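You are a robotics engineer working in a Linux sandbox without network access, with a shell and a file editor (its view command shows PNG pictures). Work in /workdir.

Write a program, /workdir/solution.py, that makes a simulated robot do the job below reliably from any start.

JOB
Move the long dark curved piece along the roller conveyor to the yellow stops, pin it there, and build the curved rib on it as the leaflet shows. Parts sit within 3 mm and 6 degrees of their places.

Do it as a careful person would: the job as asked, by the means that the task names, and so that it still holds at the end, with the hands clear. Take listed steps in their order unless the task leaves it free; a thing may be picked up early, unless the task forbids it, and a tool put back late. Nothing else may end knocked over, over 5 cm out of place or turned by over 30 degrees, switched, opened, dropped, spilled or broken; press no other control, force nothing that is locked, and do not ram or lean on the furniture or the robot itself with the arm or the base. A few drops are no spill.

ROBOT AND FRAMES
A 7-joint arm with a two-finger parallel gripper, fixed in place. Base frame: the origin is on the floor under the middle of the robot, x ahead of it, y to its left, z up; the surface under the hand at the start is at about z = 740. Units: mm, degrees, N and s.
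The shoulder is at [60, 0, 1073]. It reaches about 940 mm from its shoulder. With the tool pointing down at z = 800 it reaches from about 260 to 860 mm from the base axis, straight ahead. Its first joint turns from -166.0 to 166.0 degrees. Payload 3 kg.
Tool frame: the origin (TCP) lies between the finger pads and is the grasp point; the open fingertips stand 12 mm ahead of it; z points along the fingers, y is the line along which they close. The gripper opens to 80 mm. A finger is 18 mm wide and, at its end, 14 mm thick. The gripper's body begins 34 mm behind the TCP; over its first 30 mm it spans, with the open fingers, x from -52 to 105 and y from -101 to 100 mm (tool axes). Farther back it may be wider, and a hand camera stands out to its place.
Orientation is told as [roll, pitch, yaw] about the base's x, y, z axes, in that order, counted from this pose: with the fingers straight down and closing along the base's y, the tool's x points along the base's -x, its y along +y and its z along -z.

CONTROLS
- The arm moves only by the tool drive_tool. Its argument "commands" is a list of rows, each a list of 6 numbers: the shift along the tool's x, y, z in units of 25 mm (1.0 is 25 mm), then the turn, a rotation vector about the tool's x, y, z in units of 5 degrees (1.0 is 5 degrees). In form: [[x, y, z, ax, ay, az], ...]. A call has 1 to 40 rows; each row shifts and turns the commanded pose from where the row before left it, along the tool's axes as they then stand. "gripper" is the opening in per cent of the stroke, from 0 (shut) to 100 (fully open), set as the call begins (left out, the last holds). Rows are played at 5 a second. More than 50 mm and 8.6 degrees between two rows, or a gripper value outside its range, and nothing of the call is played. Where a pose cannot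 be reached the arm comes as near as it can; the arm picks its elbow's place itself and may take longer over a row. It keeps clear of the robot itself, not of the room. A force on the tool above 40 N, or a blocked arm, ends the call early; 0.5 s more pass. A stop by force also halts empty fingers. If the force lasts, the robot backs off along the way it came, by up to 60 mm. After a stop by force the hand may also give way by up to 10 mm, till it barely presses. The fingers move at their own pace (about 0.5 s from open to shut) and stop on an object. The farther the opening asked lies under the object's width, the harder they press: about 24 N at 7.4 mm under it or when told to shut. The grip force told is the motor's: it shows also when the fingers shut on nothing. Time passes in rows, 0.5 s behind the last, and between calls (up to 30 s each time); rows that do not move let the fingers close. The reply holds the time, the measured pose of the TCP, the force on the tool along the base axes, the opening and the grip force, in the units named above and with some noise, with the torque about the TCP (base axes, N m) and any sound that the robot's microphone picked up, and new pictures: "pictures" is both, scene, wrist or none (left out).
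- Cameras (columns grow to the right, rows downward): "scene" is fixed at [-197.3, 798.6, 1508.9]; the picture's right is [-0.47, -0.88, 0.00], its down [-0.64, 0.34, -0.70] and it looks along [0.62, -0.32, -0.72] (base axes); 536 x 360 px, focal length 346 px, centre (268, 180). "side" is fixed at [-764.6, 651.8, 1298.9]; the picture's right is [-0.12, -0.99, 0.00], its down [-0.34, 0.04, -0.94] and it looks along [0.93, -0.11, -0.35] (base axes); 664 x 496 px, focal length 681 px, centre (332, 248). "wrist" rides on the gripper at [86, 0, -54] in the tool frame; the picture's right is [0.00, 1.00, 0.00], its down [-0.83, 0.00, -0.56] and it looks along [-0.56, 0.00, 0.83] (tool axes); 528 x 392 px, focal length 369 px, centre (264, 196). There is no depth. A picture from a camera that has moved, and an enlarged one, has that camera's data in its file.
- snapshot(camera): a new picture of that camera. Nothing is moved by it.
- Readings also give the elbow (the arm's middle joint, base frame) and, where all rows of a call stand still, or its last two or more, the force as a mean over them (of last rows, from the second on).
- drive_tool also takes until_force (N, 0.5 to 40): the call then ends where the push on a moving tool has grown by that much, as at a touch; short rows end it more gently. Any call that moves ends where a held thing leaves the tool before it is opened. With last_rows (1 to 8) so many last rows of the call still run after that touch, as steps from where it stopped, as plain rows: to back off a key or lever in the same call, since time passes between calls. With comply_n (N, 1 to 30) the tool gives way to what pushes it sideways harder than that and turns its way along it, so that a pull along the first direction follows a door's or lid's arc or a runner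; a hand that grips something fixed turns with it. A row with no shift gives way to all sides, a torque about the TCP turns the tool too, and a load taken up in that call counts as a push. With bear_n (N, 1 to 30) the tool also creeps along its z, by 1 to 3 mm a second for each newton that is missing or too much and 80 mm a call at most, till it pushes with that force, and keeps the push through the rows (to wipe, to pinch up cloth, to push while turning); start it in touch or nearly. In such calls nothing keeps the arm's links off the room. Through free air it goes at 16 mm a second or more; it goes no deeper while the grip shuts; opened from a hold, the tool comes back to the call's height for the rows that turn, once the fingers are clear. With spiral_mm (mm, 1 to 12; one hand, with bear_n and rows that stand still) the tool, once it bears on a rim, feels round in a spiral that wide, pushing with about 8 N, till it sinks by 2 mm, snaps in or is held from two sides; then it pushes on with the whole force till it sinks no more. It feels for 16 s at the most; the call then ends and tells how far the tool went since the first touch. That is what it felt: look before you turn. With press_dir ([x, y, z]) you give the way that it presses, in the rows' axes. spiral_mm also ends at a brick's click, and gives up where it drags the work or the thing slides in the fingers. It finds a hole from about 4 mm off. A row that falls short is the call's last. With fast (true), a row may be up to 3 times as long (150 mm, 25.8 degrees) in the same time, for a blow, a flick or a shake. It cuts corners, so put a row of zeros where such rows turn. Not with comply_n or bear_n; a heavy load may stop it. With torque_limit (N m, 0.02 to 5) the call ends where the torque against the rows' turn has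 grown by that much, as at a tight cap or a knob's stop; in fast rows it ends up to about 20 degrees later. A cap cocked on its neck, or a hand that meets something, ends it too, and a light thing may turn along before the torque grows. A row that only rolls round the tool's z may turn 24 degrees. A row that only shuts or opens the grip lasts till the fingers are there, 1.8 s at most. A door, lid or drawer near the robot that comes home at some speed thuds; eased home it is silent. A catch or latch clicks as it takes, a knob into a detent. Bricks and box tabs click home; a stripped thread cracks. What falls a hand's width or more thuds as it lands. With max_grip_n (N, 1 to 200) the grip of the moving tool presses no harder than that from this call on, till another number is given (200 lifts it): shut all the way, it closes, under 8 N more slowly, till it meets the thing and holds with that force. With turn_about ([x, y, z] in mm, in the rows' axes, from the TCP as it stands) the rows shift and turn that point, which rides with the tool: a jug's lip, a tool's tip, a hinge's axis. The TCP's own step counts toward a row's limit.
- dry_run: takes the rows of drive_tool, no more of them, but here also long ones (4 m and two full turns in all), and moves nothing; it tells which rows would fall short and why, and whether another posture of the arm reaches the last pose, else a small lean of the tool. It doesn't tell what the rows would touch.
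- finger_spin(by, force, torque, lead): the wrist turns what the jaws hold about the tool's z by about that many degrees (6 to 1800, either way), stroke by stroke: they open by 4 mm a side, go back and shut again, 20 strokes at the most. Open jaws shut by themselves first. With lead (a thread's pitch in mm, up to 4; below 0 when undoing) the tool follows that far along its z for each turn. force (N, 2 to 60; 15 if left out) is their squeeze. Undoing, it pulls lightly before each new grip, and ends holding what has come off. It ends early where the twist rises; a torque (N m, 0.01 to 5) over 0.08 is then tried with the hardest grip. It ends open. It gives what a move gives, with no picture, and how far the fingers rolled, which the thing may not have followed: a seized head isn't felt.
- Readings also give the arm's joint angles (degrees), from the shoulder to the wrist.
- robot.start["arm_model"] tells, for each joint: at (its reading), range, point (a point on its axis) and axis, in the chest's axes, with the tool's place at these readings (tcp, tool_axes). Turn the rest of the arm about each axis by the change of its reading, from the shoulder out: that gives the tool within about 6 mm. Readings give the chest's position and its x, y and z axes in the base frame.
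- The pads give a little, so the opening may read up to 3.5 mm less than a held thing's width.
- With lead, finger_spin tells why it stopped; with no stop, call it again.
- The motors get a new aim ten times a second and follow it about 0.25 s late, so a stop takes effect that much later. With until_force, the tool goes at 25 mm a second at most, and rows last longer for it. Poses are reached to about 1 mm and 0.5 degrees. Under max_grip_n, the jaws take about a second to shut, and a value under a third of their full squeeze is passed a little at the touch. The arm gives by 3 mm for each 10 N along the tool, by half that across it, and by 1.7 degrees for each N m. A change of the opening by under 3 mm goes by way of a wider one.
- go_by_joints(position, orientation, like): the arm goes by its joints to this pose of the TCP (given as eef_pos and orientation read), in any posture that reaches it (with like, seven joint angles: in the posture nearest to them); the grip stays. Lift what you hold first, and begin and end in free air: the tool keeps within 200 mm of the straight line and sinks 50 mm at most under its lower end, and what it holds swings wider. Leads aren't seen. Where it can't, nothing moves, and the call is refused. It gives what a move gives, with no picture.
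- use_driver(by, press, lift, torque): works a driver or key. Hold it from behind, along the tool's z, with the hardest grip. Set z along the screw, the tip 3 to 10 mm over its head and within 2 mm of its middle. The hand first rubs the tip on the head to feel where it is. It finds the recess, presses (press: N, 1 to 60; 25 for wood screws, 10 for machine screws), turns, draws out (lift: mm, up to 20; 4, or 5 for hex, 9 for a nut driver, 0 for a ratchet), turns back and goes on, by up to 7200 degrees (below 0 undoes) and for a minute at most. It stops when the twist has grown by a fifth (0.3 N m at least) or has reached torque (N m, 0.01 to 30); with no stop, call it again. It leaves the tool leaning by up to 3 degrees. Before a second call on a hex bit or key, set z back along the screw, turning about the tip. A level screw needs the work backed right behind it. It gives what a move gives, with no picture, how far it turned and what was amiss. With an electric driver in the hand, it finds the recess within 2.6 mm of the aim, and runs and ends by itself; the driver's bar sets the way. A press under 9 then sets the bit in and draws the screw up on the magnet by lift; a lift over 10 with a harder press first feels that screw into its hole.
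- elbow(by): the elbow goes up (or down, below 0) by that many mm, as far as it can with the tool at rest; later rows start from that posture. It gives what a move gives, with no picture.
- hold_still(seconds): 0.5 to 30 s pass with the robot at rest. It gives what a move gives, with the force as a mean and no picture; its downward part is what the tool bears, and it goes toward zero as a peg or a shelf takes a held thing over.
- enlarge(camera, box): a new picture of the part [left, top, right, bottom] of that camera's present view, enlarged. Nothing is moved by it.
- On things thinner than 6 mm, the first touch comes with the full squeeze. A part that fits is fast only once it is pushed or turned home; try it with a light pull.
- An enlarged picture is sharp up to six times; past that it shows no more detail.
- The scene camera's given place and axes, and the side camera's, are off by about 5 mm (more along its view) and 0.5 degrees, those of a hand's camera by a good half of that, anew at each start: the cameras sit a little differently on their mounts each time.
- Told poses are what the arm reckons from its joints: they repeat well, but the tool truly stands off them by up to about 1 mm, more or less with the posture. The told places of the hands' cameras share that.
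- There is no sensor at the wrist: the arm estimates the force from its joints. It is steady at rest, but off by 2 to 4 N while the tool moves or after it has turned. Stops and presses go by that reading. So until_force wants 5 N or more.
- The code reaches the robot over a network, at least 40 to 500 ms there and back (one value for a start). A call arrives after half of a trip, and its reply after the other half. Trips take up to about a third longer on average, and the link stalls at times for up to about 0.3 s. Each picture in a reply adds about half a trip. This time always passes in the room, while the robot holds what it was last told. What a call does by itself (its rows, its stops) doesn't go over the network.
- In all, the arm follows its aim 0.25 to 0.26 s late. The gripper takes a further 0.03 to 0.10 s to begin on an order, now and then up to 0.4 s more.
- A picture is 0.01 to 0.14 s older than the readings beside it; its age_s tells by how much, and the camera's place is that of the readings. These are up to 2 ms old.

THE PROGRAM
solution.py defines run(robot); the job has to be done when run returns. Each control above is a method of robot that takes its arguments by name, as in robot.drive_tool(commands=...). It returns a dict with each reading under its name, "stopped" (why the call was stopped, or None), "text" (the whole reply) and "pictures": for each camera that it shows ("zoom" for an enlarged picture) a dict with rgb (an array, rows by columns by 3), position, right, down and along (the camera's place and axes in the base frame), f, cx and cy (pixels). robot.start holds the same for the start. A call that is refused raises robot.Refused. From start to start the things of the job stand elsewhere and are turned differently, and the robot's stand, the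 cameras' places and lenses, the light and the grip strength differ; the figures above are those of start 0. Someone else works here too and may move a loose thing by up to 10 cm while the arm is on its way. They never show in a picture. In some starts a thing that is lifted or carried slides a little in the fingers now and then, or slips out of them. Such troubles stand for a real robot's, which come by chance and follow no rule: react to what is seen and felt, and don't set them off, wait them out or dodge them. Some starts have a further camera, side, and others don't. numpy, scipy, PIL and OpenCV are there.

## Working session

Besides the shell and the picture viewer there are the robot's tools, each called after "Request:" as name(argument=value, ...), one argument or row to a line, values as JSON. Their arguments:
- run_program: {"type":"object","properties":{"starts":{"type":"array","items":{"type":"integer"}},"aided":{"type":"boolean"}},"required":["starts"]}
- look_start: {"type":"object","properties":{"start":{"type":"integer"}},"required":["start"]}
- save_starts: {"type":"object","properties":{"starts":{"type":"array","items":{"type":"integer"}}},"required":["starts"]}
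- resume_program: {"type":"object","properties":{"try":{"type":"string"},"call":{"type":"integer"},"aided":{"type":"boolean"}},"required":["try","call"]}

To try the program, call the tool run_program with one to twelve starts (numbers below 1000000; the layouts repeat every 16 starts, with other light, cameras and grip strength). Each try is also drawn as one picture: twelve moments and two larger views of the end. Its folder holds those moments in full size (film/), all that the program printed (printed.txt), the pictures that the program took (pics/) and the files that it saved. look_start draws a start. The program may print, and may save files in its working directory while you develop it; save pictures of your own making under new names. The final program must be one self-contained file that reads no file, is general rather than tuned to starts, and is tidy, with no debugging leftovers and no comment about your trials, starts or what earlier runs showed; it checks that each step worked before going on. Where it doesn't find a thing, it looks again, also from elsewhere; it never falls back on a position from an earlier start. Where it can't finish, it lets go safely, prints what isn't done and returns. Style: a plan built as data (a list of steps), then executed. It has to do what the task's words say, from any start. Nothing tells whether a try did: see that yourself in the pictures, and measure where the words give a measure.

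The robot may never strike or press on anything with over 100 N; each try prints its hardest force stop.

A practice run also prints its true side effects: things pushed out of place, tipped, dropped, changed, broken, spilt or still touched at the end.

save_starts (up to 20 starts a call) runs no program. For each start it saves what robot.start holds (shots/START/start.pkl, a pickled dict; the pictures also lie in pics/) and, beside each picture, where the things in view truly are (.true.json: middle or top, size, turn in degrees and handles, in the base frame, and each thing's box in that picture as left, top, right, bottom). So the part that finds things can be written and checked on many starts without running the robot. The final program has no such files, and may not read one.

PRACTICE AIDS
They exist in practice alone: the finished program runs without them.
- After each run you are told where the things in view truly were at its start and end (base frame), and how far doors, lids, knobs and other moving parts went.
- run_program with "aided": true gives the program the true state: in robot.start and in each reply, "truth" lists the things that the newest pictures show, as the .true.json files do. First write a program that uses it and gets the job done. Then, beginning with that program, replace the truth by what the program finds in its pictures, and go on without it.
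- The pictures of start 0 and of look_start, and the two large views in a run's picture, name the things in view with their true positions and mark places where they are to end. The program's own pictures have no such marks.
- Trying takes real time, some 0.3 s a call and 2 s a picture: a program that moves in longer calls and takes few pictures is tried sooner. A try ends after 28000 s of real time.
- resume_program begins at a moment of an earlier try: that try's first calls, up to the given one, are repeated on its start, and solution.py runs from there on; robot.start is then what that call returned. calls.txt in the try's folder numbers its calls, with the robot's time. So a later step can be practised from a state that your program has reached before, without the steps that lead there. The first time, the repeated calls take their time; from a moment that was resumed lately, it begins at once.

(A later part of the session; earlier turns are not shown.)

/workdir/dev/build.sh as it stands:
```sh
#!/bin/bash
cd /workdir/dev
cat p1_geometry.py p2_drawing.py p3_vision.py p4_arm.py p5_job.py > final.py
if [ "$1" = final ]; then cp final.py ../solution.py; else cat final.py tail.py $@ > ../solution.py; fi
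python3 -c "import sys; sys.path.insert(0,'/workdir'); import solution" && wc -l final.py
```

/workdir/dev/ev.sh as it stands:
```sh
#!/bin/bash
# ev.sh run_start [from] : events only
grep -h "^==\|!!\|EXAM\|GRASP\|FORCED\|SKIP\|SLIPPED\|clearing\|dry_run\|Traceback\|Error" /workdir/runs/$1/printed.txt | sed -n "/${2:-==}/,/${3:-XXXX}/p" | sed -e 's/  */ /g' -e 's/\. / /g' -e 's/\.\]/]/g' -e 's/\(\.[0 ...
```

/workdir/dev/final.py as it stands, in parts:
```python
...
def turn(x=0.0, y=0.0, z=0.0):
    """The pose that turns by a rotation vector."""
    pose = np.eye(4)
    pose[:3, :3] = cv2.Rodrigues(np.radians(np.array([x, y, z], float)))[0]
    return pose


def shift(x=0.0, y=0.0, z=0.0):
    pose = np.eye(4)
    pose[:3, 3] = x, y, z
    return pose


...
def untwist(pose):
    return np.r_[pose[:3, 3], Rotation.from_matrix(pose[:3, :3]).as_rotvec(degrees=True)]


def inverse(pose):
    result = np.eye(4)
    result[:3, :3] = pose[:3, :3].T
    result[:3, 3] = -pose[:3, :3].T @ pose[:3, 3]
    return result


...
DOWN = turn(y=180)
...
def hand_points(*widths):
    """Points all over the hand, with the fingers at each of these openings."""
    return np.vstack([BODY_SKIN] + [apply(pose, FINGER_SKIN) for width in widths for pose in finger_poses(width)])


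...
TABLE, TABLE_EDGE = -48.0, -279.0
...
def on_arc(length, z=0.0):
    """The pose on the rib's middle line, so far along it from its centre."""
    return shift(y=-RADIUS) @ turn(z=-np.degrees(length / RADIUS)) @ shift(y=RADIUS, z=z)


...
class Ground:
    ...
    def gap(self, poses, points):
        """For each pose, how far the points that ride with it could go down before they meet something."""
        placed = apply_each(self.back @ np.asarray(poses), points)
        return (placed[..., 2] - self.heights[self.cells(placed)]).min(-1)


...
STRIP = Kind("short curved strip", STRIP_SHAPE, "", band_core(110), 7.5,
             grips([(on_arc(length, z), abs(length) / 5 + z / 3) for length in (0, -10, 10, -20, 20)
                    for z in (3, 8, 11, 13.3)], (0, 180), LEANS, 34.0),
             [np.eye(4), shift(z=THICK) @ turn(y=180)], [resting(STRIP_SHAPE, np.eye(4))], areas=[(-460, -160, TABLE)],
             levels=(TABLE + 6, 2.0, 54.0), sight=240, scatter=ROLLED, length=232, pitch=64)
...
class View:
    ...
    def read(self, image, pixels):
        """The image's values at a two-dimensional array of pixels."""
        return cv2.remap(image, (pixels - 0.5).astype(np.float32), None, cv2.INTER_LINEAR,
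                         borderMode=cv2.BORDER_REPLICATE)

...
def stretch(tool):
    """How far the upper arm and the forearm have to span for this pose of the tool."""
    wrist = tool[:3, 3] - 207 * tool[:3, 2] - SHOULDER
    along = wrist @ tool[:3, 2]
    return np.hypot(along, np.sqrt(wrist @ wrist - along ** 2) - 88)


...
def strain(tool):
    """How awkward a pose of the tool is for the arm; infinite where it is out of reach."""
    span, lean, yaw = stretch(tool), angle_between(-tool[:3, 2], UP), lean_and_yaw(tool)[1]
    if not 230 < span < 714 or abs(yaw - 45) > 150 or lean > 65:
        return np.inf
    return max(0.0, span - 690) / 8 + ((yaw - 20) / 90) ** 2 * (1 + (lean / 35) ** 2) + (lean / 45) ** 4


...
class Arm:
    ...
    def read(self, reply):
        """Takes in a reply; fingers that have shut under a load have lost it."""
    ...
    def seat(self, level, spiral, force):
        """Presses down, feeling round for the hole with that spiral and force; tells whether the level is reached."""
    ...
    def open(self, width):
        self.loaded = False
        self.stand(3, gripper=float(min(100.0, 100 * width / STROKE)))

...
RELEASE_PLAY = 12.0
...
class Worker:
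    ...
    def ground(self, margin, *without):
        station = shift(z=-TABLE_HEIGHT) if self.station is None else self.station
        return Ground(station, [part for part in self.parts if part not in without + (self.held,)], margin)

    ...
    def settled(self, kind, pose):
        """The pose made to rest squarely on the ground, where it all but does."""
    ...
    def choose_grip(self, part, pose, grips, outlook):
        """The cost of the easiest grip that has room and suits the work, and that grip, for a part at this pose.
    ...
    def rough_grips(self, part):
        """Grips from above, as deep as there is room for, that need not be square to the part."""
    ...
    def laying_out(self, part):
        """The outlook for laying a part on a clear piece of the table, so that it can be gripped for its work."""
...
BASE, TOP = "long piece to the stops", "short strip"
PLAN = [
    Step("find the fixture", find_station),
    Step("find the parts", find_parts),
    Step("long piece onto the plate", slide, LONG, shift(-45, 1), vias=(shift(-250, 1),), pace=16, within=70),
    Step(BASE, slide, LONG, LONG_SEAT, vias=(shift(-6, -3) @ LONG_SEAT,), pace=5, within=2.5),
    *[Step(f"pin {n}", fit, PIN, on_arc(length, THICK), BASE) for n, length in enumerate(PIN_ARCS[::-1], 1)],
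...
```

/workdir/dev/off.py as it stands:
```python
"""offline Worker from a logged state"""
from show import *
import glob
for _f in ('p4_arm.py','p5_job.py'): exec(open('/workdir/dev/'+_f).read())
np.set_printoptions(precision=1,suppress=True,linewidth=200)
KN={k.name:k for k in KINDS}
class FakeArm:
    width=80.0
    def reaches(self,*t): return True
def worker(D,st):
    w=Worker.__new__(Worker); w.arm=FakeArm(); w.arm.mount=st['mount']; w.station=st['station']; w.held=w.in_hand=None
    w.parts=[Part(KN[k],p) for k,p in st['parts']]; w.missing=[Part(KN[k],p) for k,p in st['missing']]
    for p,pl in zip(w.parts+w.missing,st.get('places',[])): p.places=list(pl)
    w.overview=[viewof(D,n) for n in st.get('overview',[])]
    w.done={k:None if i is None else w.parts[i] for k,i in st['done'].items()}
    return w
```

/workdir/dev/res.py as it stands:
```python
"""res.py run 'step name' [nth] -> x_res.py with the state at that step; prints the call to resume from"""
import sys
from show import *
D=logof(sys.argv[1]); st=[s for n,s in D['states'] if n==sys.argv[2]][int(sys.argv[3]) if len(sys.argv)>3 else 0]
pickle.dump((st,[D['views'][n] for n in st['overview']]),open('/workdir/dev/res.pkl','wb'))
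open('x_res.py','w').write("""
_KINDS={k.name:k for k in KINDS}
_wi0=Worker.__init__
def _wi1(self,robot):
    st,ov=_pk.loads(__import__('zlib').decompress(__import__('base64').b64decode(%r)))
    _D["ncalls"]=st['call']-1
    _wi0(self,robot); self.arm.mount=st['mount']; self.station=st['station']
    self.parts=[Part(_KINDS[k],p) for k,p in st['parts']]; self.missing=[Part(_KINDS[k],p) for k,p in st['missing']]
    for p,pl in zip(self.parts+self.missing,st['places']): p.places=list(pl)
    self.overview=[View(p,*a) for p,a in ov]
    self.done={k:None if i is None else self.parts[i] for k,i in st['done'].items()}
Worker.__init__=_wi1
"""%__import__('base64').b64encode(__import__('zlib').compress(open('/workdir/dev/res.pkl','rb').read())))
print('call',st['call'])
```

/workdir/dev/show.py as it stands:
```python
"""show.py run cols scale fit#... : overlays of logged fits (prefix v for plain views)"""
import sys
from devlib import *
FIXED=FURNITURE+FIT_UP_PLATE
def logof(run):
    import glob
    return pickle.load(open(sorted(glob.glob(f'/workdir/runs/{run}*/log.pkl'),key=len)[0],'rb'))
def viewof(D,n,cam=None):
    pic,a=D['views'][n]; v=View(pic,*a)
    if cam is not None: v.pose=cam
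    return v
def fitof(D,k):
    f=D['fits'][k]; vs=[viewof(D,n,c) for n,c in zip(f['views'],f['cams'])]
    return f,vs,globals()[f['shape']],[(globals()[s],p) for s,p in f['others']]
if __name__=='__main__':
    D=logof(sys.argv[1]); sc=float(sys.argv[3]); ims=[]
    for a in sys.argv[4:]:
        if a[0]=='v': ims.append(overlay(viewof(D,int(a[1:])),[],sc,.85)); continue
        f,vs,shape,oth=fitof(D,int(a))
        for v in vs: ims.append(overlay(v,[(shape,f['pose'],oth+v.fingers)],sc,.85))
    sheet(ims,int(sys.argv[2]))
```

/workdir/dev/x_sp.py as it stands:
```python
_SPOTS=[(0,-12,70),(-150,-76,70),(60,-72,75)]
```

Request:
resume_program(
  try="042_start64",
  call=266,
  aided=true,
)

```text
start 64: the program ran to its end; ended at 842 s after 161 calls; force stops 0; side effects: rib cover is still touched; picture: runs/045_start64/film.png
truly, at the start (base frame, mm): long dark curved piece middle [327.0, 730.0, 792.0], turned -45.0 degrees; short curved strip middle [153.0, 597.0, 744.0], turned -50.0 degrees; web plate middle [333.0, 501.0, 771.0], turned 45.0 degrees; web plate middle [366.0, 469.0, 771.0], turned 45.0 degrees; web plate middle [398.0, 436.0, 771.0], turned 45.0 degrees; web plate middle [431.0, 404.0, 771.0], turned 45.0 degrees; fixing lug middle [491.0, 344.0, 764.0], turned 45.0 degrees; lifting eye middle [523.0, 311.0, 773.0], turned 45.0 degrees; fixing lug middle [556.0, 278.0, 764.0], turned 45.0 degrees; locating pin middle [623.0, 265.0, 764.0], turned -60.0 degrees; locating pin middle [556.0, 178.0, 764.0], turned -176.0 degrees
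truly, at the end (base frame, mm): long dark curved piece middle [640.0, 434.0, 792.0], turned -45.0 degrees; short curved strip middle [742.0, 134.0, 760.0], turned -134.0 degrees; web plate middle [711.0, 371.0, 816.0], turned 33.0 degrees; web plate middle [673.0, 422.0, 816.0], turned -140.0 degrees; web plate middle [628.0, 467.0, 816.0], turned 49.0 degrees; web plate middle [576.0, 506.0, 816.0], turned 57.0 degrees; fixing lug middle [491.0, 344.0, 764.0], turned 45.0 degrees; lifting eye middle [523.0, 311.0, 773.0], turned 45.0 degrees; fixing lug middle [556.0, 278.0, 764.0], turned 45.0 degrees; locating pin middle [740.0, 319.0, 800.0], turned -96.0 degrees; locating pin middle [524.0, 535.0, 800.0], turned -147.0 degrees
truly, parts that move: conveyor roller turns from 0 (shut) to 360 (open) degrees: 1.8 at the start, 1.8 to 1.8 on the way, 1.8 at the end; conveyor roller turns from 0 (shut) to 360 (open) degrees: 24.4 at the start, 24.4 to 24.4 on the way, 24.4 at the end; conveyor roller turns from 0 (shut) to 360 (open) degrees: 0.7 at the start, 0.7 to 0.7 on the way, 0.7 at the end; conveyor roller turns from 0 (shut) to 360 (open) degrees: 154 at the start, 154 to 154 on the way, 154 at the end; conveyor roller turns from 0 (shut) to 360 (open) degrees: 0 at the start, 0 to 0 on the way, 0 at the end; conveyor roller turns from 0 (shut) to 360 (open) degrees: 568.8 at the start, 568.8 to 568.8 on the way, 568.8 at the end; conveyor roller turns from 0 (shut) to 360 (open) degrees: 599.2 at the start, 599.2 to 599.2 on the way, 599.2 at the end; conveyor roller turns from 0 (shut) to 360 (open) degrees: 457.1 at the start, 457.1 to 457.1 on the way, 457.1 at the end
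 st 618 w 33.7 f [ 1.9  0.  -5.8]  
== well gripped
.                                                                                                                                                                                                                                                                                                                                                                                                                                                                                                                                                                                                                                                                                                                                                                                                                                                                                                                                                                                                                                                                                                                                                                                                                                                                                                                                                                                                                                                                                                                                                                                                                                                                                                                                                                                                                                                                                                                                                                                                                                                                                                                                                                                                                                                                                                                                                                                            .
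SLIPS [] TROUBLES ['short strip: left leaning'] LEFT ['short strip', 'lug 1', 'lug 2', 'lifting eye', 'check the rib'] cpu 32 calls 104 views 41
```

```bash
cd /workdir/dev; ./ev.sh 045_start64
```

```text
== short strip (call 266, cpu 1)
 EXAM#0 short curved strip guess [ -4 -25 8] -> [ -1 -30 32 90 -2 -2] tilt 90 sup 0.8 views 3 true err 0.9 tilt 90
 GRASP short curved strip at [ -0.8 -29.8 31.5 90.1 -1.6 -1.6] grip [ -0.1 -2.8 4.0 -2.4 -126.3 -125.9] w 8.8 cost 4.5 play 14.0 feel False
 FORCED DROP [ -0 -12 31 70 -0 -0]
!! trouble: left leaning
== short strip (call 315, cpu 12)
 EXAM#1 short curved strip guess [ 0 -37 8] -> [ -1 -23 0 0 0 0] tilt 0 sup 0.9 views 3 true err 1.3 tilt 0
 GRASP-PUSH short curved strip 0
 EXAM#2 short curved strip guess [ 200 -109 -40] -> [ 206 -108 -47 0 0 2] tilt 0 sup 0.9 views 1 true err 1.8 tilt 0
 GRASP short curved strip at [ 206.1 -108.5 -48 -0 -0 1.9] grip [ 17.8 -0.4 15.5 0 -0 178.1] w 34.2 cost 12.0 play 7.0 feel True
 EXAM#3 short curved strip guess [ 290 -130 -48] -> [ 291 -130 -48 0 -0 -89] tilt 0 sup 0.9 views 1 true err 0.9 tilt 0
 GRASP short curved strip at [ 290.6 -129.5 -48.1 0.4 -0.2 -89.2] grip [ 0 0 13.3 0 -0 180 ] w 34.0 cost 4.4 play 14.0 feel False
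== well gripped
```

```bash
cd /workdir/dev; echo '_SPOTS=[(-150,-71,78),(60,-72,-102),(0,-5,80)]' > x_sp.py; ./build.sh x_res64.py x_sp.py x_stand.py
```

```text
1657 final.py
```

Request:
resume_program(
  try="042_start64",
  call=266,
  aided=true,
)

```text
start 64: the program ran to its end; ended at 872 s after 169 calls; force stops 0; side effects: rib cover is still touched; picture: runs/046_start64/film.png
truly, at the start (base frame, mm): long dark curved piece middle [327.0, 730.0, 792.0], turned -45.0 degrees; short curved strip middle [153.0, 597.0, 744.0], turned -50.0 degrees; web plate middle [333.0, 501.0, 771.0], turned 45.0 degrees; web plate middle [366.0, 469.0, 771.0], turned 45.0 degrees; web plate middle [398.0, 436.0, 771.0], turned 45.0 degrees; web plate middle [431.0, 404.0, 771.0], turned 45.0 degrees; fixing lug middle [491.0, 344.0, 764.0], turned 45.0 degrees; lifting eye middle [523.0, 311.0, 773.0], turned 45.0 degrees; fixing lug middle [556.0, 278.0, 764.0], turned 45.0 degrees; locating pin middle [623.0, 265.0, 764.0], turned -60.0 degrees; locating pin middle [556.0, 178.0, 764.0], turned -176.0 degrees
truly, at the end (base frame, mm): long dark curved piece middle [639.0, 434.0, 792.0], turned -45.0 degrees; short curved strip middle [753.0, 170.0, 761.0], turned -59.0 degrees; web plate middle [711.0, 371.0, 816.0], turned 33.0 degrees; web plate middle [673.0, 422.0, 816.0], turned -140.0 degrees; web plate middle [628.0, 467.0, 816.0], turned 49.0 degrees; web plate middle [576.0, 506.0, 816.0], turned 57.0 degrees; fixing lug middle [491.0, 344.0, 764.0], turned 45.0 degrees; lifting eye middle [523.0, 311.0, 773.0], turned 45.0 degrees; fixing lug middle [556.0, 278.0, 764.0], turned 45.0 degrees; locating pin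 middle [740.0, 319.0, 800.0], turned -96.0 degrees; locating pin middle [524.0, 535.0, 800.0], turned -147.0 degrees
truly, parts that move: conveyor roller turns from 0 (shut) to 360 (open) degrees: 1.8 at the start, 1.8 to 1.8 on the way, 1.8 at the end; conveyor roller turns from 0 (shut) to 360 (open) degrees: 24.4 at the start, 24.4 to 24.4 on the way, 24.4 at the end; conveyor roller turns from 0 (shut) to 360 (open) degrees: 0.7 at the start, 0.7 to 0.7 on the way, 0.7 at the end; conveyor roller turns from 0 (shut) to 360 (open) degrees: 154 at the start, 154 to 154 on the way, 154 at the end; conveyor roller turns from 0 (shut) to 360 (open) degrees: 0 at the start, 0 to 0 on the way, 0 at the end; conveyor roller turns from 0 (shut) to 360 (open) degrees: 568.8 at the start, 568.8 to 568.8 on the way, 568.8 at the end; conveyor roller turns from 0 (shut) to 360 (open) degrees: 599.2 at the start, 599.2 to 599.2 on the way, 599.2 at the end; conveyor roller turns from 0 (shut) to 360 (open) degrees: 457.1 at the start, 457.1 to 457.1 on the way, 457.1 at the end
 st 639 w 33.7 f [-0.6 -0.1 -5.3]  
== well gripped
.                                                                                                                                                                                                                                                                                                                                                                                                                                                                                                                                                                                                                                                                                                                                                                                                                                                                                                                                                                                                                                                                                                                                                                                                                                                                                                          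                                                                                                                                                                                                                                                                                                                                                                                                                                                                                                                                                                                                                                                                                                                                                                                                                                                                                                                                                                                                                                                                                  .
SLIPS [] TROUBLES ['short strip: left leaning'] LEFT ['short strip', 'lug 1', 'lug 2', 'lifting eye', 'check the rib'] cpu 46 calls 109 views 44
```

```bash
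cd /workdir/dev; ./ev.sh 046_start64
```

```text
== short strip (call 266, cpu 1)
 EXAM#0 short curved strip guess [ -4 -25 8] -> [ -1 -30 32 90 -2 -2] tilt 90 sup 0.8 views 3 true err 1.0 tilt 90
 GRASP short curved strip at [ -0.8 -29.9 31.6 90.2 -1.5 -1.6] grip [ -0.1 -2.8 4.0 -2.3 -126.4 -125.9] w 8.8 cost 4.5 play 14.0 feel False
 FORCED DROP [-150 -71 23 78 0 0]
!! trouble: left leaning
== short strip (call 316, cpu 14)
 EXAM#1 short curved strip guess [-152 -81 -40] -> [-150 -68 -21 59 1 2] tilt 59 sup 0.8 views 3 true err 1.4 tilt 59
 GRASP-PUSH short curved strip 0
 EXAM#2 short curved strip guess [ 60 -93 -40] -> [ 61 -78 -44 6 0 -2] tilt 6 sup 0.8 views 3 true err 0.7 tilt 6
 GRASP-PUSH short curved strip 0
 EXAM#3 short curved strip guess [ 263 -111 -40] -> [ 270 -90 -37 -22 -177 -1] tilt 179 sup 0.9 views 3 true err 0.9 tilt 1
 GRASP short curved strip at [ 269.6 -89.7 -37.1 -21.6 -177.4 -0.8] grip [ 0 0 -3 180 0 -0] w 34.0 cost 3.7 play 14.0 feel False
== well gripped
```

```bash
cd /workdir/dev; echo '_SPOTS=[(0,-6,84),(-20,-10,-100)]' > x_sp.py; ./build.sh x_res64.py x_sp.py x_stand.py
```

```text
1657 final.py
```

Request:
resume_program(
  try="042_start64",
  call=266,
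  aided=true,
)

```text
start 64: the program ran to its end; ended at 814 s after 147 calls; force stops 0; side effects: rib cover is still touched; picture: runs/047_start64/film.png
truly, at the start (base frame, mm): long dark curved piece middle [327.0, 730.0, 792.0], turned -45.0 degrees; short curved strip middle [153.0, 597.0, 744.0], turned -50.0 degrees; web plate middle [333.0, 501.0, 771.0], turned 45.0 degrees; web plate middle [366.0, 469.0, 771.0], turned 45.0 degrees; web plate middle [398.0, 436.0, 771.0], turned 45.0 degrees; web plate middle [431.0, 404.0, 771.0], turned 45.0 degrees; fixing lug middle [491.0, 344.0, 764.0], turned 45.0 degrees; lifting eye middle [523.0, 311.0, 773.0], turned 45.0 degrees; fixing lug middle [556.0, 278.0, 764.0], turned 45.0 degrees; locating pin middle [623.0, 265.0, 764.0], turned -60.0 degrees; locating pin middle [556.0, 178.0, 764.0], turned -176.0 degrees
truly, at the end (base frame, mm): long dark curved piece middle [639.0, 434.0, 792.0], turned -45.0 degrees; short curved strip middle [750.0, 129.0, 759.0], turned -136.0 degrees; web plate middle [711.0, 371.0, 816.0], turned 33.0 degrees; web plate middle [673.0, 422.0, 816.0], turned -140.0 degrees; web plate middle [628.0, 467.0, 816.0], turned 49.0 degrees; web plate middle [576.0, 506.0, 816.0], turned 57.0 degrees; fixing lug middle [491.0, 344.0, 764.0], turned 45.0 degrees; lifting eye middle [523.0, 311.0, 773.0], turned 45.0 degrees; fixing lug middle [556.0, 278.0, 764.0], turned 45.0 degrees; locating pin middle [740.0, 319.0, 800.0], turned -96.0 degrees; locating pin middle [524.0, 535.0, 800.0], turned -147.0 degrees
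truly, parts that move: conveyor roller turns from 0 (shut) to 360 (open) degrees: 1.8 at the start, 1.8 to 1.8 on the way, 1.8 at the end; conveyor roller turns from 0 (shut) to 360 (open) degrees: 24.4 at the start, 24.4 to 24.4 on the way, 24.4 at the end; conveyor roller turns from 0 (shut) to 360 (open) degrees: 0.7 at the start, 0.7 to 0.7 on the way, 0.7 at the end; conveyor roller turns from 0 (shut) to 360 (open) degrees: 154 at the start, 154 to 154 on the way, 154 at the end; conveyor roller turns from 0 (shut) to 360 (open) degrees: 0 at the start, 0 to 0 on the way, 0 at the end; conveyor roller turns from 0 (shut) to 360 (open) degrees: 568.8 at the start, 568.8 to 568.8 on the way, 568.8 at the end; conveyor roller turns from 0 (shut) to 360 (open) degrees: 599.2 at the start, 599.2 to 599.2 on the way, 599.2 at the end; conveyor roller turns from 0 (shut) to 360 (open) degrees: 457.1 at the start, 457.1 to 457.1 on the way, 457.1 at the end
                                                                                                                                                                                                                                                                                                                                                                                                                                                                                                                                                                                                                                                                                                                                                                                                                                                                                                                                                                                                                                                                                                                                                                                                                                                                                                                                                                                                                                                                                     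                                                                                                                                                                                                                                                                                                                                                                                                                                                                                                                                                                                                                                                                                                                                                                                                                                                                                            .
SLIPS [] TROUBLES ['short strip: left leaning', 'short strip: the arm did not arrive (blocked or out of reach)'] LEFT ['short strip', 'lug 1', 'lug 2', 'lifting eye', 'check the rib'] cpu 32 calls 91 views 36
```

```bash
cd /workdir/dev; ./ev.sh 047_start64
```

```text
== short strip (call 266, cpu 1)
 EXAM#0 short curved strip guess [ -4 -25 8] -> [ -1 -30 32 90 -2 -2] tilt 90 sup 0.8 views 3 true err 0.9 tilt 90
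 GRASP short curved strip at [ -0.7 -29.8 31.5 90.1 -1.6 -1.6] grip [ -0.1 -2.8 4.0 -2.3 -126.3 -126.0] w 8.7 cost 4.5 play 14.0 feel False
 FORCED DROP [ 0 -5 36 84 -1 0]
!! trouble: left leaning
== short strip (call 315, cpu 12)
 EXAM#1 short curved strip guess [ -4 -13 8] -> [ 0 -9 32 90 1 1] tilt 90 sup 0.9 views 3 true err 1.4 tilt 90
 GRASP short curved strip at [ 0.1 -9.4 31.5 90.0 1.0 1.0] grip [ -0.1 -2.8 4 -1.4 126.6 126.5] w 8.4 cost 4.4 play 14.0 feel False
!! trouble: the arm did not arrive (blocked or out of reach)
== short strip (call 381, cpu 24)
 EXAM#2 short curved strip guess [ 277 -128 -40] -> [ 301 -128 -40 128 127 0] tilt 180 sup 0.9 views 3 true err 1.4 tilt 0
 GRASP short curved strip at [ 301.0 -128.0 -48 -0 -0 -90.4] grip [ 0 0 13.3 0 -0 180 ] w 34.0 cost 4.4 play 14.0 feel False
== well gripped
```

```bash
cd /workdir/dev; grep -B16 -A6 "did not arrive" ../runs/047_start64/printed.txt | cut -c1-200 | head -40
```

```text
   fit#31 STRIP_SHAPE v[21, 22, 23, 24] sup 0.90 at [ 0.11 -9.49 31.51 90.03  1.07  1.09] moved [ 0.31 -0.36  0.9   2.62  0.06  0.82]
   fit#32 STRIP_SHAPE v[21, 22, 23, 24] sup 0.90 at [ 0.11 -9.49 31.51 90.03  1.07  1.09] moved [-0.  0. -0. -0. -0. -0.]
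   fit#33 STRIP_SHAPE v[21, 22, 23, 24] sup 0.76 at [-63.7  -11.02  26.96  90.01  -5.31   7.48] moved [-0.03  0.03  0.    0.05 -0.02  0.02]
   fit#34 STRIP_SHAPE v[21, 22, 23, 24] sup 0.76 at [63.88 -7.96 27.   89.76  7.41 -5.28] moved [ 0.01 -0.01  0.02 -0.04 -0.03 -0.02]
   EXAM#1 short curved strip guess [ -4. -13.   8.] -> [ 0. -9. 32. 90.  1.  1.] tilt 90 sup 0.90 views 3 true err 1.4 tilt 90
   GRASP short curved strip at [ 0.11 -9.49 31.51 90.03  1.07  1.09] grip [ -0.12  -2.87   4.    -1.4  126.67 126.59] w 8.4 cost 4.4 play 14.0 feel False
  c50 t700 [-50.84 -29.77 156.62] lean 0.1 yaw -68.6 st 596 w 22.8 f [-0.2  1.5  6.3]  
  c51 t705 [ -0.52 -13.56  78.72] lean 0.0 yaw 98.6 st 613 w 22.8 f [-1.6  0.3 -1.5]  
  c52 t706 [ -0.59 -13.49  78.82] lean 0.0 yaw 98.5 st 613 w 22.8 f [-1.7  0.3 -2.4]  
   fit#35 STRIP_SHAPE v[25] sup 0.98 at [ 0.06 -9.62 31.81 90.03  1.1   1.12] moved [-0.12 -0.07  0.29 -0.   -0.    0.04]
  c53 t708 [  0.4  -13.35  69.32] lean 0.0 yaw 98.5 st 613 w 22.8 f [ 0.2  0.4 -2.6]  
  c54 t713 [ -0.52 -13.28  29.72] lean 0.0 yaw 98.5 st 615 w 22.8 f [-1.2 -0.2  2.4]  
  c55 t714 [ -0.52 -13.42  29.62] lean 0.1 yaw 98.7 st 615 w 7.9 f [-2.1 -0.8  1.1]  
  c56 t716 [ -0.66 -13.71  45.02] lean 0.0 yaw 98.5 st 614 w 7.9 f [-0.3  0.2 -1.8]  
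  c57 t721 [ -8.94  -9.69 207.52] lean 76.6 yaw 96.8 st 491 w 7.9 f [-0.7  0.8 -1. ]  out of reach, approached as far as the arm can: row 15 (row 15: joint 2, 5 at its end (1 is at the shoulder); shor
  c58 t722 [ -9.44  -9.62 208.22] lean 76.5 yaw 96.9 st 491 w 7.9 f [-0.3  1.6 -0.2]  out of reach, approached as far as the arm can: row 1 (row 1: joint 2, 5 at its end (1 is at the shoulder); short 
!! trouble: the arm did not arrive (blocked or out of reach)
short strip: the arm did not arrive (blocked or out of reach)
  c59 t735 [ 285.84 -127.     16.72] lean 24.8 yaw 32.6 st 667 w 7.9 f [-1.3  1.2  0.4]  
  c60 t740 [ 285.62 -126.93  -19.78] lean 24.9 yaw 32.8 st 671 w 7.9 f [ 0.7 -1.6 -3.6] stopped in row 22: the force on the tool changed b 
  c61 t742 [ 285.41 -127.42  -20.18] lean 25.0 yaw 32.8 st 670 w 20.1 f [ 3.1 -2.4 -1.2]  
  c62 t744 [ 284.92 -127.21   30.12] lean 25.0 yaw 32.7 st 665 w 19.8 f [ 1.6 -0.9 -0.4]  
== short strip (call 381, cpu 24)
  c63 t749 [-533.77 -170.52  270.22] lean 14.3 yaw -38.2 st 660 w 19.8 f [ 1.1  0.5 -0.5]  
--
   fit#49 STRIP_SHAPE v[30, 32, 33, 34] sup 0.93 at [ 301.07 -128.05  -39.97  127.79  126.69    0.16] moved [-0.04  0.6   1.57 -0.68  0.22 -0.08]
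   fit#50 STRIP_SHAPE v[30, 32, 33, 34] sup 0.93 at [ 301.07 -128.05  -39.97  127.79  126.69    0.16] moved [ 0. -0.  0. -0. -0. -0.]
   fit#51 STRIP_SHAPE v[30, 32, 33, 34] sup 0.73 at [ 295.98 -191.8   -40.    136.41  117.24    0.22] moved [-0.   -0.01  0.02 -0.09 -0.03 -0.  ]
   fit#52 STRIP_SHAPE v[30, 32, 33, 34] sup 0.63 at [297.08 -64.23 -39.94 118.46 135.46   0.2 ] moved [ 0.    0.    0.    0.01 -0.03  0.  ]
   EXAM#2 short curved strip guess [ 277. -128.  -40.] -> [ 301. -128.  -40.  128.  127.    0.] tilt 180 sup 0.93 views 3 true err 1.4 tilt 0
   GRASP short curved strip at [ 301.09 -128.05  -48.     -0.     -0.    -90.49] grip [  0.    0.   13.3   0.   -0.  180. ] w 34.0 cost 4.4 play 14.0 feel False
  c84 t800 [ 231.8  -120.72  108.62] lean 0.1 yaw -68.7 st 588 w 47.9 f [0.6 1.3 4. ]  
  c85 t803 [ 301.04 -128.03   15.12] lean 0.2 yaw 34.5 st 621 w 47.9 f [ 1.1 -0.2  0. ]  
  c86 t804 [ 300.97 -127.96   15.12] lean 0.1 yaw 34.4 st 621 w 47.9 f [ 0.9 -0.6  0.5]  
   fit#53 STRIP_SHAPE v[35] sup 0.93 at [ 301.21 -127.68  -47.89   -0.     -0.    -90.48] moved [0.35 0.18 0.11 0.   0.   0.02]
  c87 t806 [ 301.32 -127.75    5.52] lean 0.2 yaw 34.4 st 623 w 47.9 f [ 0.3 -0.2 -1.3]  
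  c88 t811 [ 300.97 -127.4   -34.98] lean 0.1 yaw 34.3 st 629 w 47.9 f [0.7 0.7 1.6]  
  c89 t813 [ 300.76 -127.33  -34.78] lean 0.1 yaw 34.3 st 629 w 33.7 f [-0.4  1.5  1.8]  
  c90 t814 [ 300.54 -127.54  -20.58] lean 0.2 yaw 34.3 st 626 w 33.7 f [ 0.9  1.6 -3.6]  
== well gripped
```

```bash
cd /workdir/dev; python3 res.py 032_start25 'short strip'; ./build.sh x_res.py x_roll.py
```

```text
call 377
1657 final.py
```

Request:
resume_program(
  try="032_start25",
  call=377,
  aided=true,
)

```text
start 25: the program ran to its end; ended at 1884 s after 481 calls; force stops 1, the hardest at 40 N; side effects: none; picture: runs/048_start25/film.png
truly, at the start (base frame, mm): long dark curved piece middle [433.0, 695.0, 792.0], turned -45.0 degrees; short curved strip middle [311.0, 634.0, 756.0], turned -39.0 degrees; web plate middle [439.0, 466.0, 771.0], turned 45.0 degrees; web plate middle [472.0, 433.0, 771.0], turned 45.0 degrees; web plate middle [504.0, 401.0, 771.0], turned 45.0 degrees; web plate middle [537.0, 368.0, 771.0], turned 45.0 degrees; fixing lug middle [597.0, 308.0, 764.0], turned 45.0 degrees; lifting eye middle [629.0, 276.0, 773.0], turned 45.0 degrees; fixing lug middle [662.0, 243.0, 764.0], turned 45.0 degrees; locating pin middle [586.0, 447.0, 768.0], turned -127.0 degrees; locating pin middle [701.0, 92.0, 764.0], turned -97.0 degrees
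truly, at the end (base frame, mm): long dark curved piece middle [746.0, 400.0, 792.0], turned -45.0 degrees; short curved strip middle [851.0, 104.0, 744.0], turned -136.0 degrees; web plate middle [734.0, 433.0, 816.0], turned 49.0 degrees; web plate middle [779.0, 387.0, 816.0], turned 41.0 degrees; web plate middle [683.0, 472.0, 816.0], turned -123.0 degrees; web plate middle [817.0, 337.0, 816.0], turned 33.0 degrees; fixing lug middle [597.0, 308.0, 764.0], turned 45.0 degrees; lifting eye middle [629.0, 276.0, 773.0], turned 45.0 degrees; fixing lug middle [662.0, 243.0, 764.0], turned 45.0 degrees; locating pin middle [631.0, 500.0, 800.0], turned -14.0 degrees; locating pin middle [847.0, 284.0, 800.0], turned -102.0 degrees
truly, parts that move: conveyor roller turns from 0 (shut) to 360 (open) degrees: 0 at the start, 0 to 1505.9 on the way, 1505.9 at the end; conveyor roller turns from 0 (shut) to 360 (open) degrees: 0 at the start, 0 to 799.9 on the way, 799.9 at the end; conveyor roller turns from 0 (shut) to 360 (open) degrees: 0 at the start, 0 to 786.1 on the way, 786.1 at the end; conveyor roller turns from 0 (shut) to 360 (open) degrees: 0 at the start, 0 to 1505.9 on the way, 1505.9 at the end; conveyor roller turns from 0 (shut) to 360 (open) degrees: -0 at the start, -0 to 796.3 on the way, 796.3 at the end; conveyor roller turns from 0 (shut) to 360 (open) degrees: -0 at the start, -0 to 772 on the way, 772 at the end; conveyor roller turns from 0 (shut) to 360 (open) degrees: -0 at the start, -0 to 273.6 on the way, 273.6 at the end; conveyor roller turns from 0 (shut) to 360 (open) degrees: -0 at the start, -0 to 108.7 on the way, 108.7 at the end
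                                                                                                                                                                                                                                                                                                                                                                                                                                                                                                                                                                                                                                                                                                                                                                                                                                                                                                                                                                                                                                                                                                                                                                                                                                                                                                                                                                                                                                                                                                                                                                                                                                                                                                                                                                                                                                                                                                                                                                                                                                                                          .
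SLIPS ['short strip', 'short strip'] TROUBLES ['short strip: the fingers did not close on the short curved strip', 'short strip: the fingers did not close on the short curved strip', 'short strip: the fingers did not close on the short curved strip', 'short strip: the short curved strip cannot be gripped as it lies', 'short strip: the fingers did not close on the short curved strip', 'short strip: the fingers did not close on the short curved strip'] LEFT ['short strip'] cpu 202 calls 418 views 142
```

```bash
cd /workdir/dev; ./ev.sh 048_start25 | grep -v "SLIPPED\|slipped\|^=="
```

```text
 GRASP short curved strip at [-474.4 -123.7 -36 -0 -0 6.2] grip [ 0 0 8 -18.8 0 179.0] w 34.0 cost 3.9 play 14.0 feel False
 FORCED DROP [-28 22 78 8 -0 -2]
 EXAM#0 short curved strip guess [-28 23 16] -> [-28 23 55 0 -0 -2] tilt 0 sup 0.8 views 3 true err 1.2 tilt 0
 GRASP short curved strip at [-27.6 22.8 54.5 -0 -0 -2.3] grip [ 0 0 8 0 -12 0] w 34.0 cost 3.9 play 14.0 feel False
 FORCED DROP [13 8 75 2 -0 5]
 EXAM#1 short curved strip guess [ 20 -105 -40] -> [ 21 -100 -48 0 -0 0] tilt 0 sup 0.8 views 1 true err 1.2 tilt 0
 GRASP-PUSH short curved strip 0
 EXAM#2 short curved strip guess [ 219 -119 -40] -> [229 -99 -40 11 180 -0] tilt 180 sup 0.9 views 3 true err 0.9 tilt 0
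 GRASP-PUSH short curved strip 0
 EXAM#3 short curved strip guess [ 275 -127 -40] -> [ 283 -106 -40 -21 -179 0] tilt 180 sup 0.9 views 3 true err 0.8 tilt 0
 GRASP-PUSH short curved strip 0
 GRASP short curved strip at [ 283.2 -106.0 -48 -0 -0 -13.1] grip [ -1.3 -0.4 17.5 0.5 -18.6 27.9] w 49.0 cost 15.3 play 14.0 feel True
!! trouble: the fingers did not close on the short curved strip
 EXAM#4 short curved strip guess [ 279 -139 -40] -> [ 286 -123 -40 -14 -179 0] tilt 180 sup 0.9 views 3 true err 0.8 tilt 0
 GRASP short curved strip at [ 286.1 -122.8 -48 -0 -0 -9.1] grip [ 0.1 -0.1 17.1 3.0 -18.1 -5.7] w 36.1 cost 12.7 play 14.0 feel True
 EXAM#5 short curved strip guess [ 273 -124 -40] -> [ 290 -128 -48 -0 -0 85] tilt 0 sup 0.9 views 3 true err 0.8 tilt 0
 GRASP short curved strip at [ 289.7 -127.8 -48 -0 0 84.9] grip [ 1 -0.3 17.4 0.0 -18.5 -24.6] w 46.0 cost 13.9 play 14.0 feel True
!! trouble: the fingers did not close on the short curved strip
 EXAM#6 short curved strip guess [ 261 -115 -40] -> [ 275 -120 -48 0 0 70] tilt 0 sup 0.9 views 3 true err 0.5 tilt 0
 GRASP short curved strip at [ 274.9 -119.9 -48 -0 0 69.7] grip [ 0.9 -0.3 17.4 0.0 -18.5 -24.5 ] w 46.0 cost 13.9 play 14.0 feel True
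!! trouble: the fingers did not close on the short curved strip
 EXAM#7 short curved strip guess [ 245 -111 -40] -> [ 259 -108 -48 0 0 73] tilt 0 sup 0.9 views 3 true err 0.8 tilt 0
 GRASP short curved strip at [ 258.9 -108.0 -48 -0 0 72.9] grip [ -0.2 -0.1 14.7 0.3 -18 2.0] w 34.7 cost 10.4 play 14.0 feel True
 EXAM#8 short curved strip guess [ 291 -129 -48] -> [ 291 -129 -48 -0 -0 92] tilt 0 sup 0.8 views 1 true err 0.4 tilt 0
 GRASP short curved strip at [ 290.8 -129.0 -48 -0 0 91.6] grip [-0.0 -0.1 14.9 -4 0.0 -1.6] w 35.0 cost 10.5 play 14.0 feel True
 EXAM#9 short curved strip guess [ 272 -226 -48] -> [ 270 -227 -48 0 0 -2] tilt 0 sup 0.9 views 1 true err 0.9 tilt 0
 GRASP short curved strip at [ 270.4 -226.5 -48 -0 -0 -1.5 ] grip [-0.1 -0.1 14.7 -0.2 18 1.5] w 34.5 cost 10.2 play 14.0 feel True
 EXAM#10 short curved strip guess [ 270 -226 -48] -> [ 270 -225 -48 0 0 1] tilt 0 sup 0.9 views 1 true err 0.3 tilt 0
 GRASP short curved strip at [ 269.6 -225.0 -48 -0 -0 1.0] grip [ -0.0 -0.1 12.5 0 -0 178.9] w 34.3 cost 7.6 play 14.0 feel True
 EXAM#11 short curved strip guess [ 269 -225 -48] -> [ 269 -225 -48 0 -0 179] tilt 0 sup 0.9 views 1 true err 0.2 tilt 0
 GRASP short curved strip at [ 269.0 -224.8 -48 -0 0 179.4] grip [ -0.1 -0.1 14.7 -28.0 -0.1 -177.2] w 34.2 cost 10.2 play 14.0 feel True
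 EXAM#12 short curved strip guess [ 291 -129 -49] -> [ 291 -129 -48 -0 -0 -90] tilt 0 sup 0.8 views 1 true err 0.7 tilt 0
 GRASP short curved strip at [ 290.8 -129.4 -47.8 -0.2 -0.0 -89.6] grip [ -0.0 -0.1 14.5 28.4 -0.1 177.4] w 34.2 cost 10.1 play 14.0 feel True
!! trouble: the short curved strip cannot be gripped as it lies
 EXAM#13 short curved strip guess [ 291 -129 -48] -> [ 292 -129 -48 0 -0 -91] tilt 0 sup 0.8 views 1 true err 0.6 tilt 0
 GRASP short curved strip at [ 291.5 -128.9 -48.3 0.3 -0.2 -90.5] grip [ -0.8 -0.1 17.6 -26.5 1.6 -162.5] w 40.4 cost 13.0 play 14.0 feel True
!! trouble: the fingers did not close on the short curved strip
 EXAM#14 short curved strip guess [ 281 -124 -40] -> [ 307 -124 -40 -116 -137 0] tilt 180 sup 0.8 views 3 true err 0.3 tilt 0
 GRASP short curved strip at [ 306.7 -123.6 -48 -0 -0 -80.6] grip [ 0.9 -0.3 17.4 25.5 0.1 153.9 ] w 45.9 cost 14.5 play 14.0 feel True
!! trouble: the fingers did not close on the short curved strip
SKIP short strip
```

```bash
cd /workdir/dev; grep -n "above\|40 N\|force limit" ../runs/048_start25/printed.txt | cut -c1-220 | head; awk '/^  c[0-9]+/{ if (match($0,/f \[[^]]*\]/)) { s=substr($0,RSTART+3,RLENGTH-4); split(s,a," "); m=sqrt(a[1]^2+a[2]^2+a[3]^2); if (m>14) print NR": "$0 } }' ../runs/048_start25/printed.txt | cut -c1-200; grep -c "dry_run: short" ../runs/048_start25/printed.txt
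cat > a26.py <<'E'
from off import *
D=logof('048_start25'); st=D['exams'][8]['state']; w=worker(D,st)
host=w.done[BASE]; seat=host.pose@shift(z=48)
print('station',untwist(w.station))
for length in (0,-20,20):
  for spin in (0,180):
    print(length,spin,[(l,round(float(stretch(seat@on_arc(length,13.3)@turn(z=spin)@turn(y=l)@DOWN))),round(float(strain(seat@on_arc(length,13.3)@turn(z=spin)@turn(y=l)@DOWN)),1)) for l in (-24,-18,-12,-6,0,6,12,18,24)])
E
python3 a26.py
```

```text
0
station [738.7 392.2 788.1   0.    0.  -45. ]
0 0 [(-24, 706, 3.8), (-18, 709, 3.9), (-12, 713, 4.1), (-6, 717, inf), (0, 722, inf), (6, 728, inf), (12, 734, inf), (18, 741, inf), (24, 748, inf)]
0 180 [(-24, 748, inf), (-18, 741, inf), (-12, 734, inf), (-6, 728, inf), (0, 722, inf), (6, 717, inf), (12, 713, 3.8), (18, 709, 3.5), (24, 706, 3.4)]
-20 0 [(-24, 700, 2.9), (-18, 703, 3.0), (-12, 707, 3.3), (-6, 711, 3.8), (0, 717, inf), (6, 723, inf), (12, 730, inf), (18, 737, inf), (24, 744, inf)]
-20 180 [(-24, 744, inf), (-18, 737, inf), (-12, 730, inf), (-6, 723, inf), (0, 717, inf), (6, 711, 3.6), (12, 707, 3.1), (18, 703, 2.8), (24, 700, 2.6)]
20 0 [(-24, 713, 4.6), (-18, 715, inf), (-12, 718, inf), (-6, 722, inf), (0, 727, inf), (6, 732, inf), (12, 738, inf), (18, 744, inf), (24, 751, inf)]
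20 180 [(-24, 751, inf), (-18, 744, inf), (-12, 738, inf), (-6, 732, inf), (0, 727, inf), (6, 722, inf), (12, 718, inf), (18, 715, inf), (24, 713, 4.2)]
```

```bash
cd /workdir/dev; grep -n "stopped" ../runs/048_start25/printed.txt | grep -v "force on the tool changed" | cut -c1-220 | head; cat >> a26.py <<'E'
for c,r in enumerate(D['calls']):
    if r['stopped'] and 'changed' not in r['stopped']: print(c,r['stopped'],r['force'],r['eef_pos'])
S=w.missing[0]; w.missing=[]; w.parts.append(S); S.pose=w.station@shift(290,-130,TABLE)@turn(z=90)
for m in (4,1):
  g=w.ground(m,S)
  print([ (l,z,round(float(g.gap(S.pose@on_arc(-20,z)@turn(y=l)@DOWN,hand_points(34,48))),1)) for l in (0,-6,-12,-18) for z in (11,13.3)])
for r in ('031_start7','030_start7','028_start9','026_start9','041_start9'):
    T=open(f'/workdir/runs/{r}/printed.txt').read(); print(r,[l[20:130] for l in T.splitlines() if 'GRASP short' in l][:3])
E
python3 a26.py | tail -9
```

```text
650:  c387 t1801 [ 291.12 -127.29  -25.35] lean 18.5 yaw 52.9 st 679 w 0.0 f [0.2 0.1 0.3] stopped in row 1: the force on the tool passed its 
20 180 [(-24, 751, inf), (-18, 744, inf), (-12, 738, inf), (-6, 732, inf), (0, 727, inf), (6, 722, inf), (12, 718, inf), (18, 715, inf), (24, 713, 4.2)]
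387 stopped in row 1: the force on the tool passed its limit at 40 N (the readings are from after the stop); the commanded pose is now the measured one [0.2, 0.1, 0.3] [854.4, 96.3, 762.8]
[(0, 11, -0.5), (0, 13.3, 1.8), (-6, 11, -1.4), (-6, 13.3, 0.9), (-12, 11, -2.1), (-12, 13.3, 0.2), (-18, 11, -2.7), (-18, 13.3, -0.4)]
[(0, 11, -0.5), (0, 13.3, 1.8), (-6, 11, -1.4), (-6, 13.3, 0.9), (-12, 11, -2.1), (-12, 13.3, 0.2), (-18, 11, -2.7), (-18, 13.3, -0.4)]
031_start7 ['d strip at [ 247.27 -107.66  -48.     -0.      0.    -14.88] grip [ 10.    -0.11  13.3    0.    -0.   178.73] ', 'd strip at [ 227.34 -116.34  -48.     -0.      0.    -15.6 ] grip [19.99 -0.44 13.3  -0.13 -6.   -2.54] w 34.0', 'd strip at [ 60.25 -36.06   0.    -0.     0.    -3.81] grip [  0.    0.   13.3   0.   -0.  180. ] w 34.0 cost ']
030_start7 ['d strip at [-169.88 -115.76  -43.21  -14.08    1.15    1.36] grip [-103.44  -40.25   10.33   27.19  -23.06   8', 'd strip at [-245.64 -111.64  -48.     -0.      0.      3.68] grip [-43.18  -2.93  15.5    0.    -0.   146.31] ', 'd strip at [-268.27 -105.57  -48.     -0.      0.     13.88] grip [-36.72  -1.74  15.5    0.    -0.   166.1 ] ']
028_start9 ['d strip at [-474.38 -123.08  -36.     -0.     -0.      6.14] grip [  0.     0.     8.   -18.82   0.   179.01] ']
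026_start9 ['d strip at [-474.46 -123.06  -36.     -0.     -0.      6.2 ] grip [  0.     0.     8.   -18.82   0.   179.01] ']
041_start9 ['d strip at [-474.55 -122.78  -36.     -0.     -0.      6.24] grip [  0.     0.     8.   -18.82   0.   179.01] ']
```

```bash
cd /workdir/dev; cat > a27.py <<'E'
from off import *
D=logof('048_start25')
def work_for(w,step):
    kind,host=step.kind,w.done[step.host]
    def outlook(part, in_hand, width, margin=2):
        ground, seats = w.ground(margin, part), [host.pose @ step.seat @ spin for spin in kind.alike]
        if ground.gap(seats[0], kind.skin) > -kind.tab - 2.5:
            for tool in sorted((seat @ inverse(in_hand) for seat in seats), key=strain):
                if strain(tool) < np.inf and ground.gap(tool, hand_points(width, width + RELEASE_PLAY)) > margin - 0.5:
                    return strain(tool), tool
        return np.inf, None
    return outlook
if __name__=='__main__':
  for k in (2,3,5,8):
    e=D['exams'][k]; w=worker(D,e['state']); S=w.missing[0]; w.missing=[]; w.parts.append(S); S.pose=w.settled(STRIP,e['out'][0])
    w.work=work_for(w,[s for s in PLAN if s.name==TOP][0]); rel=lambda p:untwist(inverse(w.station)@p)
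    c,g=w.choose_grip(S,S.pose,STRIP.all_grips,w.work); print(k,rel(S.pose),'proper',c,g and untwist(g.tool@DOWN))
    lay=w.laying_out(S); G=sorted(w.rough_grips(S),key=lambda g:g.cost)
    for g in G[:5]:
        o=lay(S,inverse(g.tool),g.width); print('   ',untwist(g.tool@DOWN),round(g.cost,1),'strain',round(strain(S.pose@g.tool),1),'lay',round(o[0],1))
E
python3 a27.py
```

```text
2 [229.2 -99.3 -48.2  -0.   -0.   -7.3] proper inf None
    [  -0.5   -0.1   12.7   -0.    -0.  -172.7] 10.9 strain 3.5 lay 0.8
    [-0.5 -0.1 12.7  0.  -0.   7.3] 10.9 strain 2.9 lay 0.8
    [ 0.3 -0.1 12.7 -0.  -0.  -7.7] 11.3 strain 3.3 lay 1.0
    [  0.3  -0.1  12.7   0.   -0.  172.3] 11.3 strain 3.2 lay 1.0
    [  -0.5   -0.2   19.1   27.     1.7 -170.7] 12.4 strain 1.7 lay 0.9
3 [ 283.2 -106.1  -48.2   -0.    -0.   -13.2] proper inf None
    [-0.  -0.1 12.7 -0.  -0.  -1.8] 7.3 strain inf lay 1.1
    [ -0.   -0.1  12.7   0.   -0.  178.2] 7.3 strain inf lay 1.1
    [ -0.   -0.1  15.1  -0.1  -6.2 178.1] 10.3 strain inf lay 1.1
    [-0.  -0.1 15.1  4.  -0.1 -1.8] 10.3 strain inf lay 1.1
    [-0.  -0.1 15.1 -4.   0.1 -1.8] 10.3 strain inf lay 1.1
5 [ 289.7 -127.9  -48.4   -0.     0.    84.9] proper inf None
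    [  -0.4   -0.1   12.9   -0.    -0.  -174.9] 9.2 strain inf lay 1.0
    [-0.4 -0.1 12.9  0.  -0.   5.1] 9.2 strain inf lay 1.0
    [-18.3  -0.5  12.9   0.   -0.    5.1] 10.7 strain 1.9 lay 1.0
    [ -18.3   -0.5   12.9   -0.    -0.  -174.9] 10.7 strain inf lay 1.0
    [  -0.4   -0.1   15.1  -27.4   -1.2 -172.8] 11.5 strain inf lay 0.1
8 [ 290.8 -129.1  -48.3   -0.     0.    91.7] proper inf None
    [-0.  -0.1 12.8 -0.  -0.  -1.7] 7.5 strain inf lay 1.1
    [ -0.   -0.1  12.8   0.   -0.  178.3] 7.5 strain inf lay 1.1
    [ -0.   -0.1  15.1 -27.9   0.4 176.2] 10.3 strain inf lay 1.3
    [ -0.   -0.1  15.1  -0.3 -18.   -1.7] 10.3 strain 0.1 lay 0.1
    [-0.  -0.1 15.2  4.  -0.1 -1.7] 10.4 strain inf lay 1.1
```

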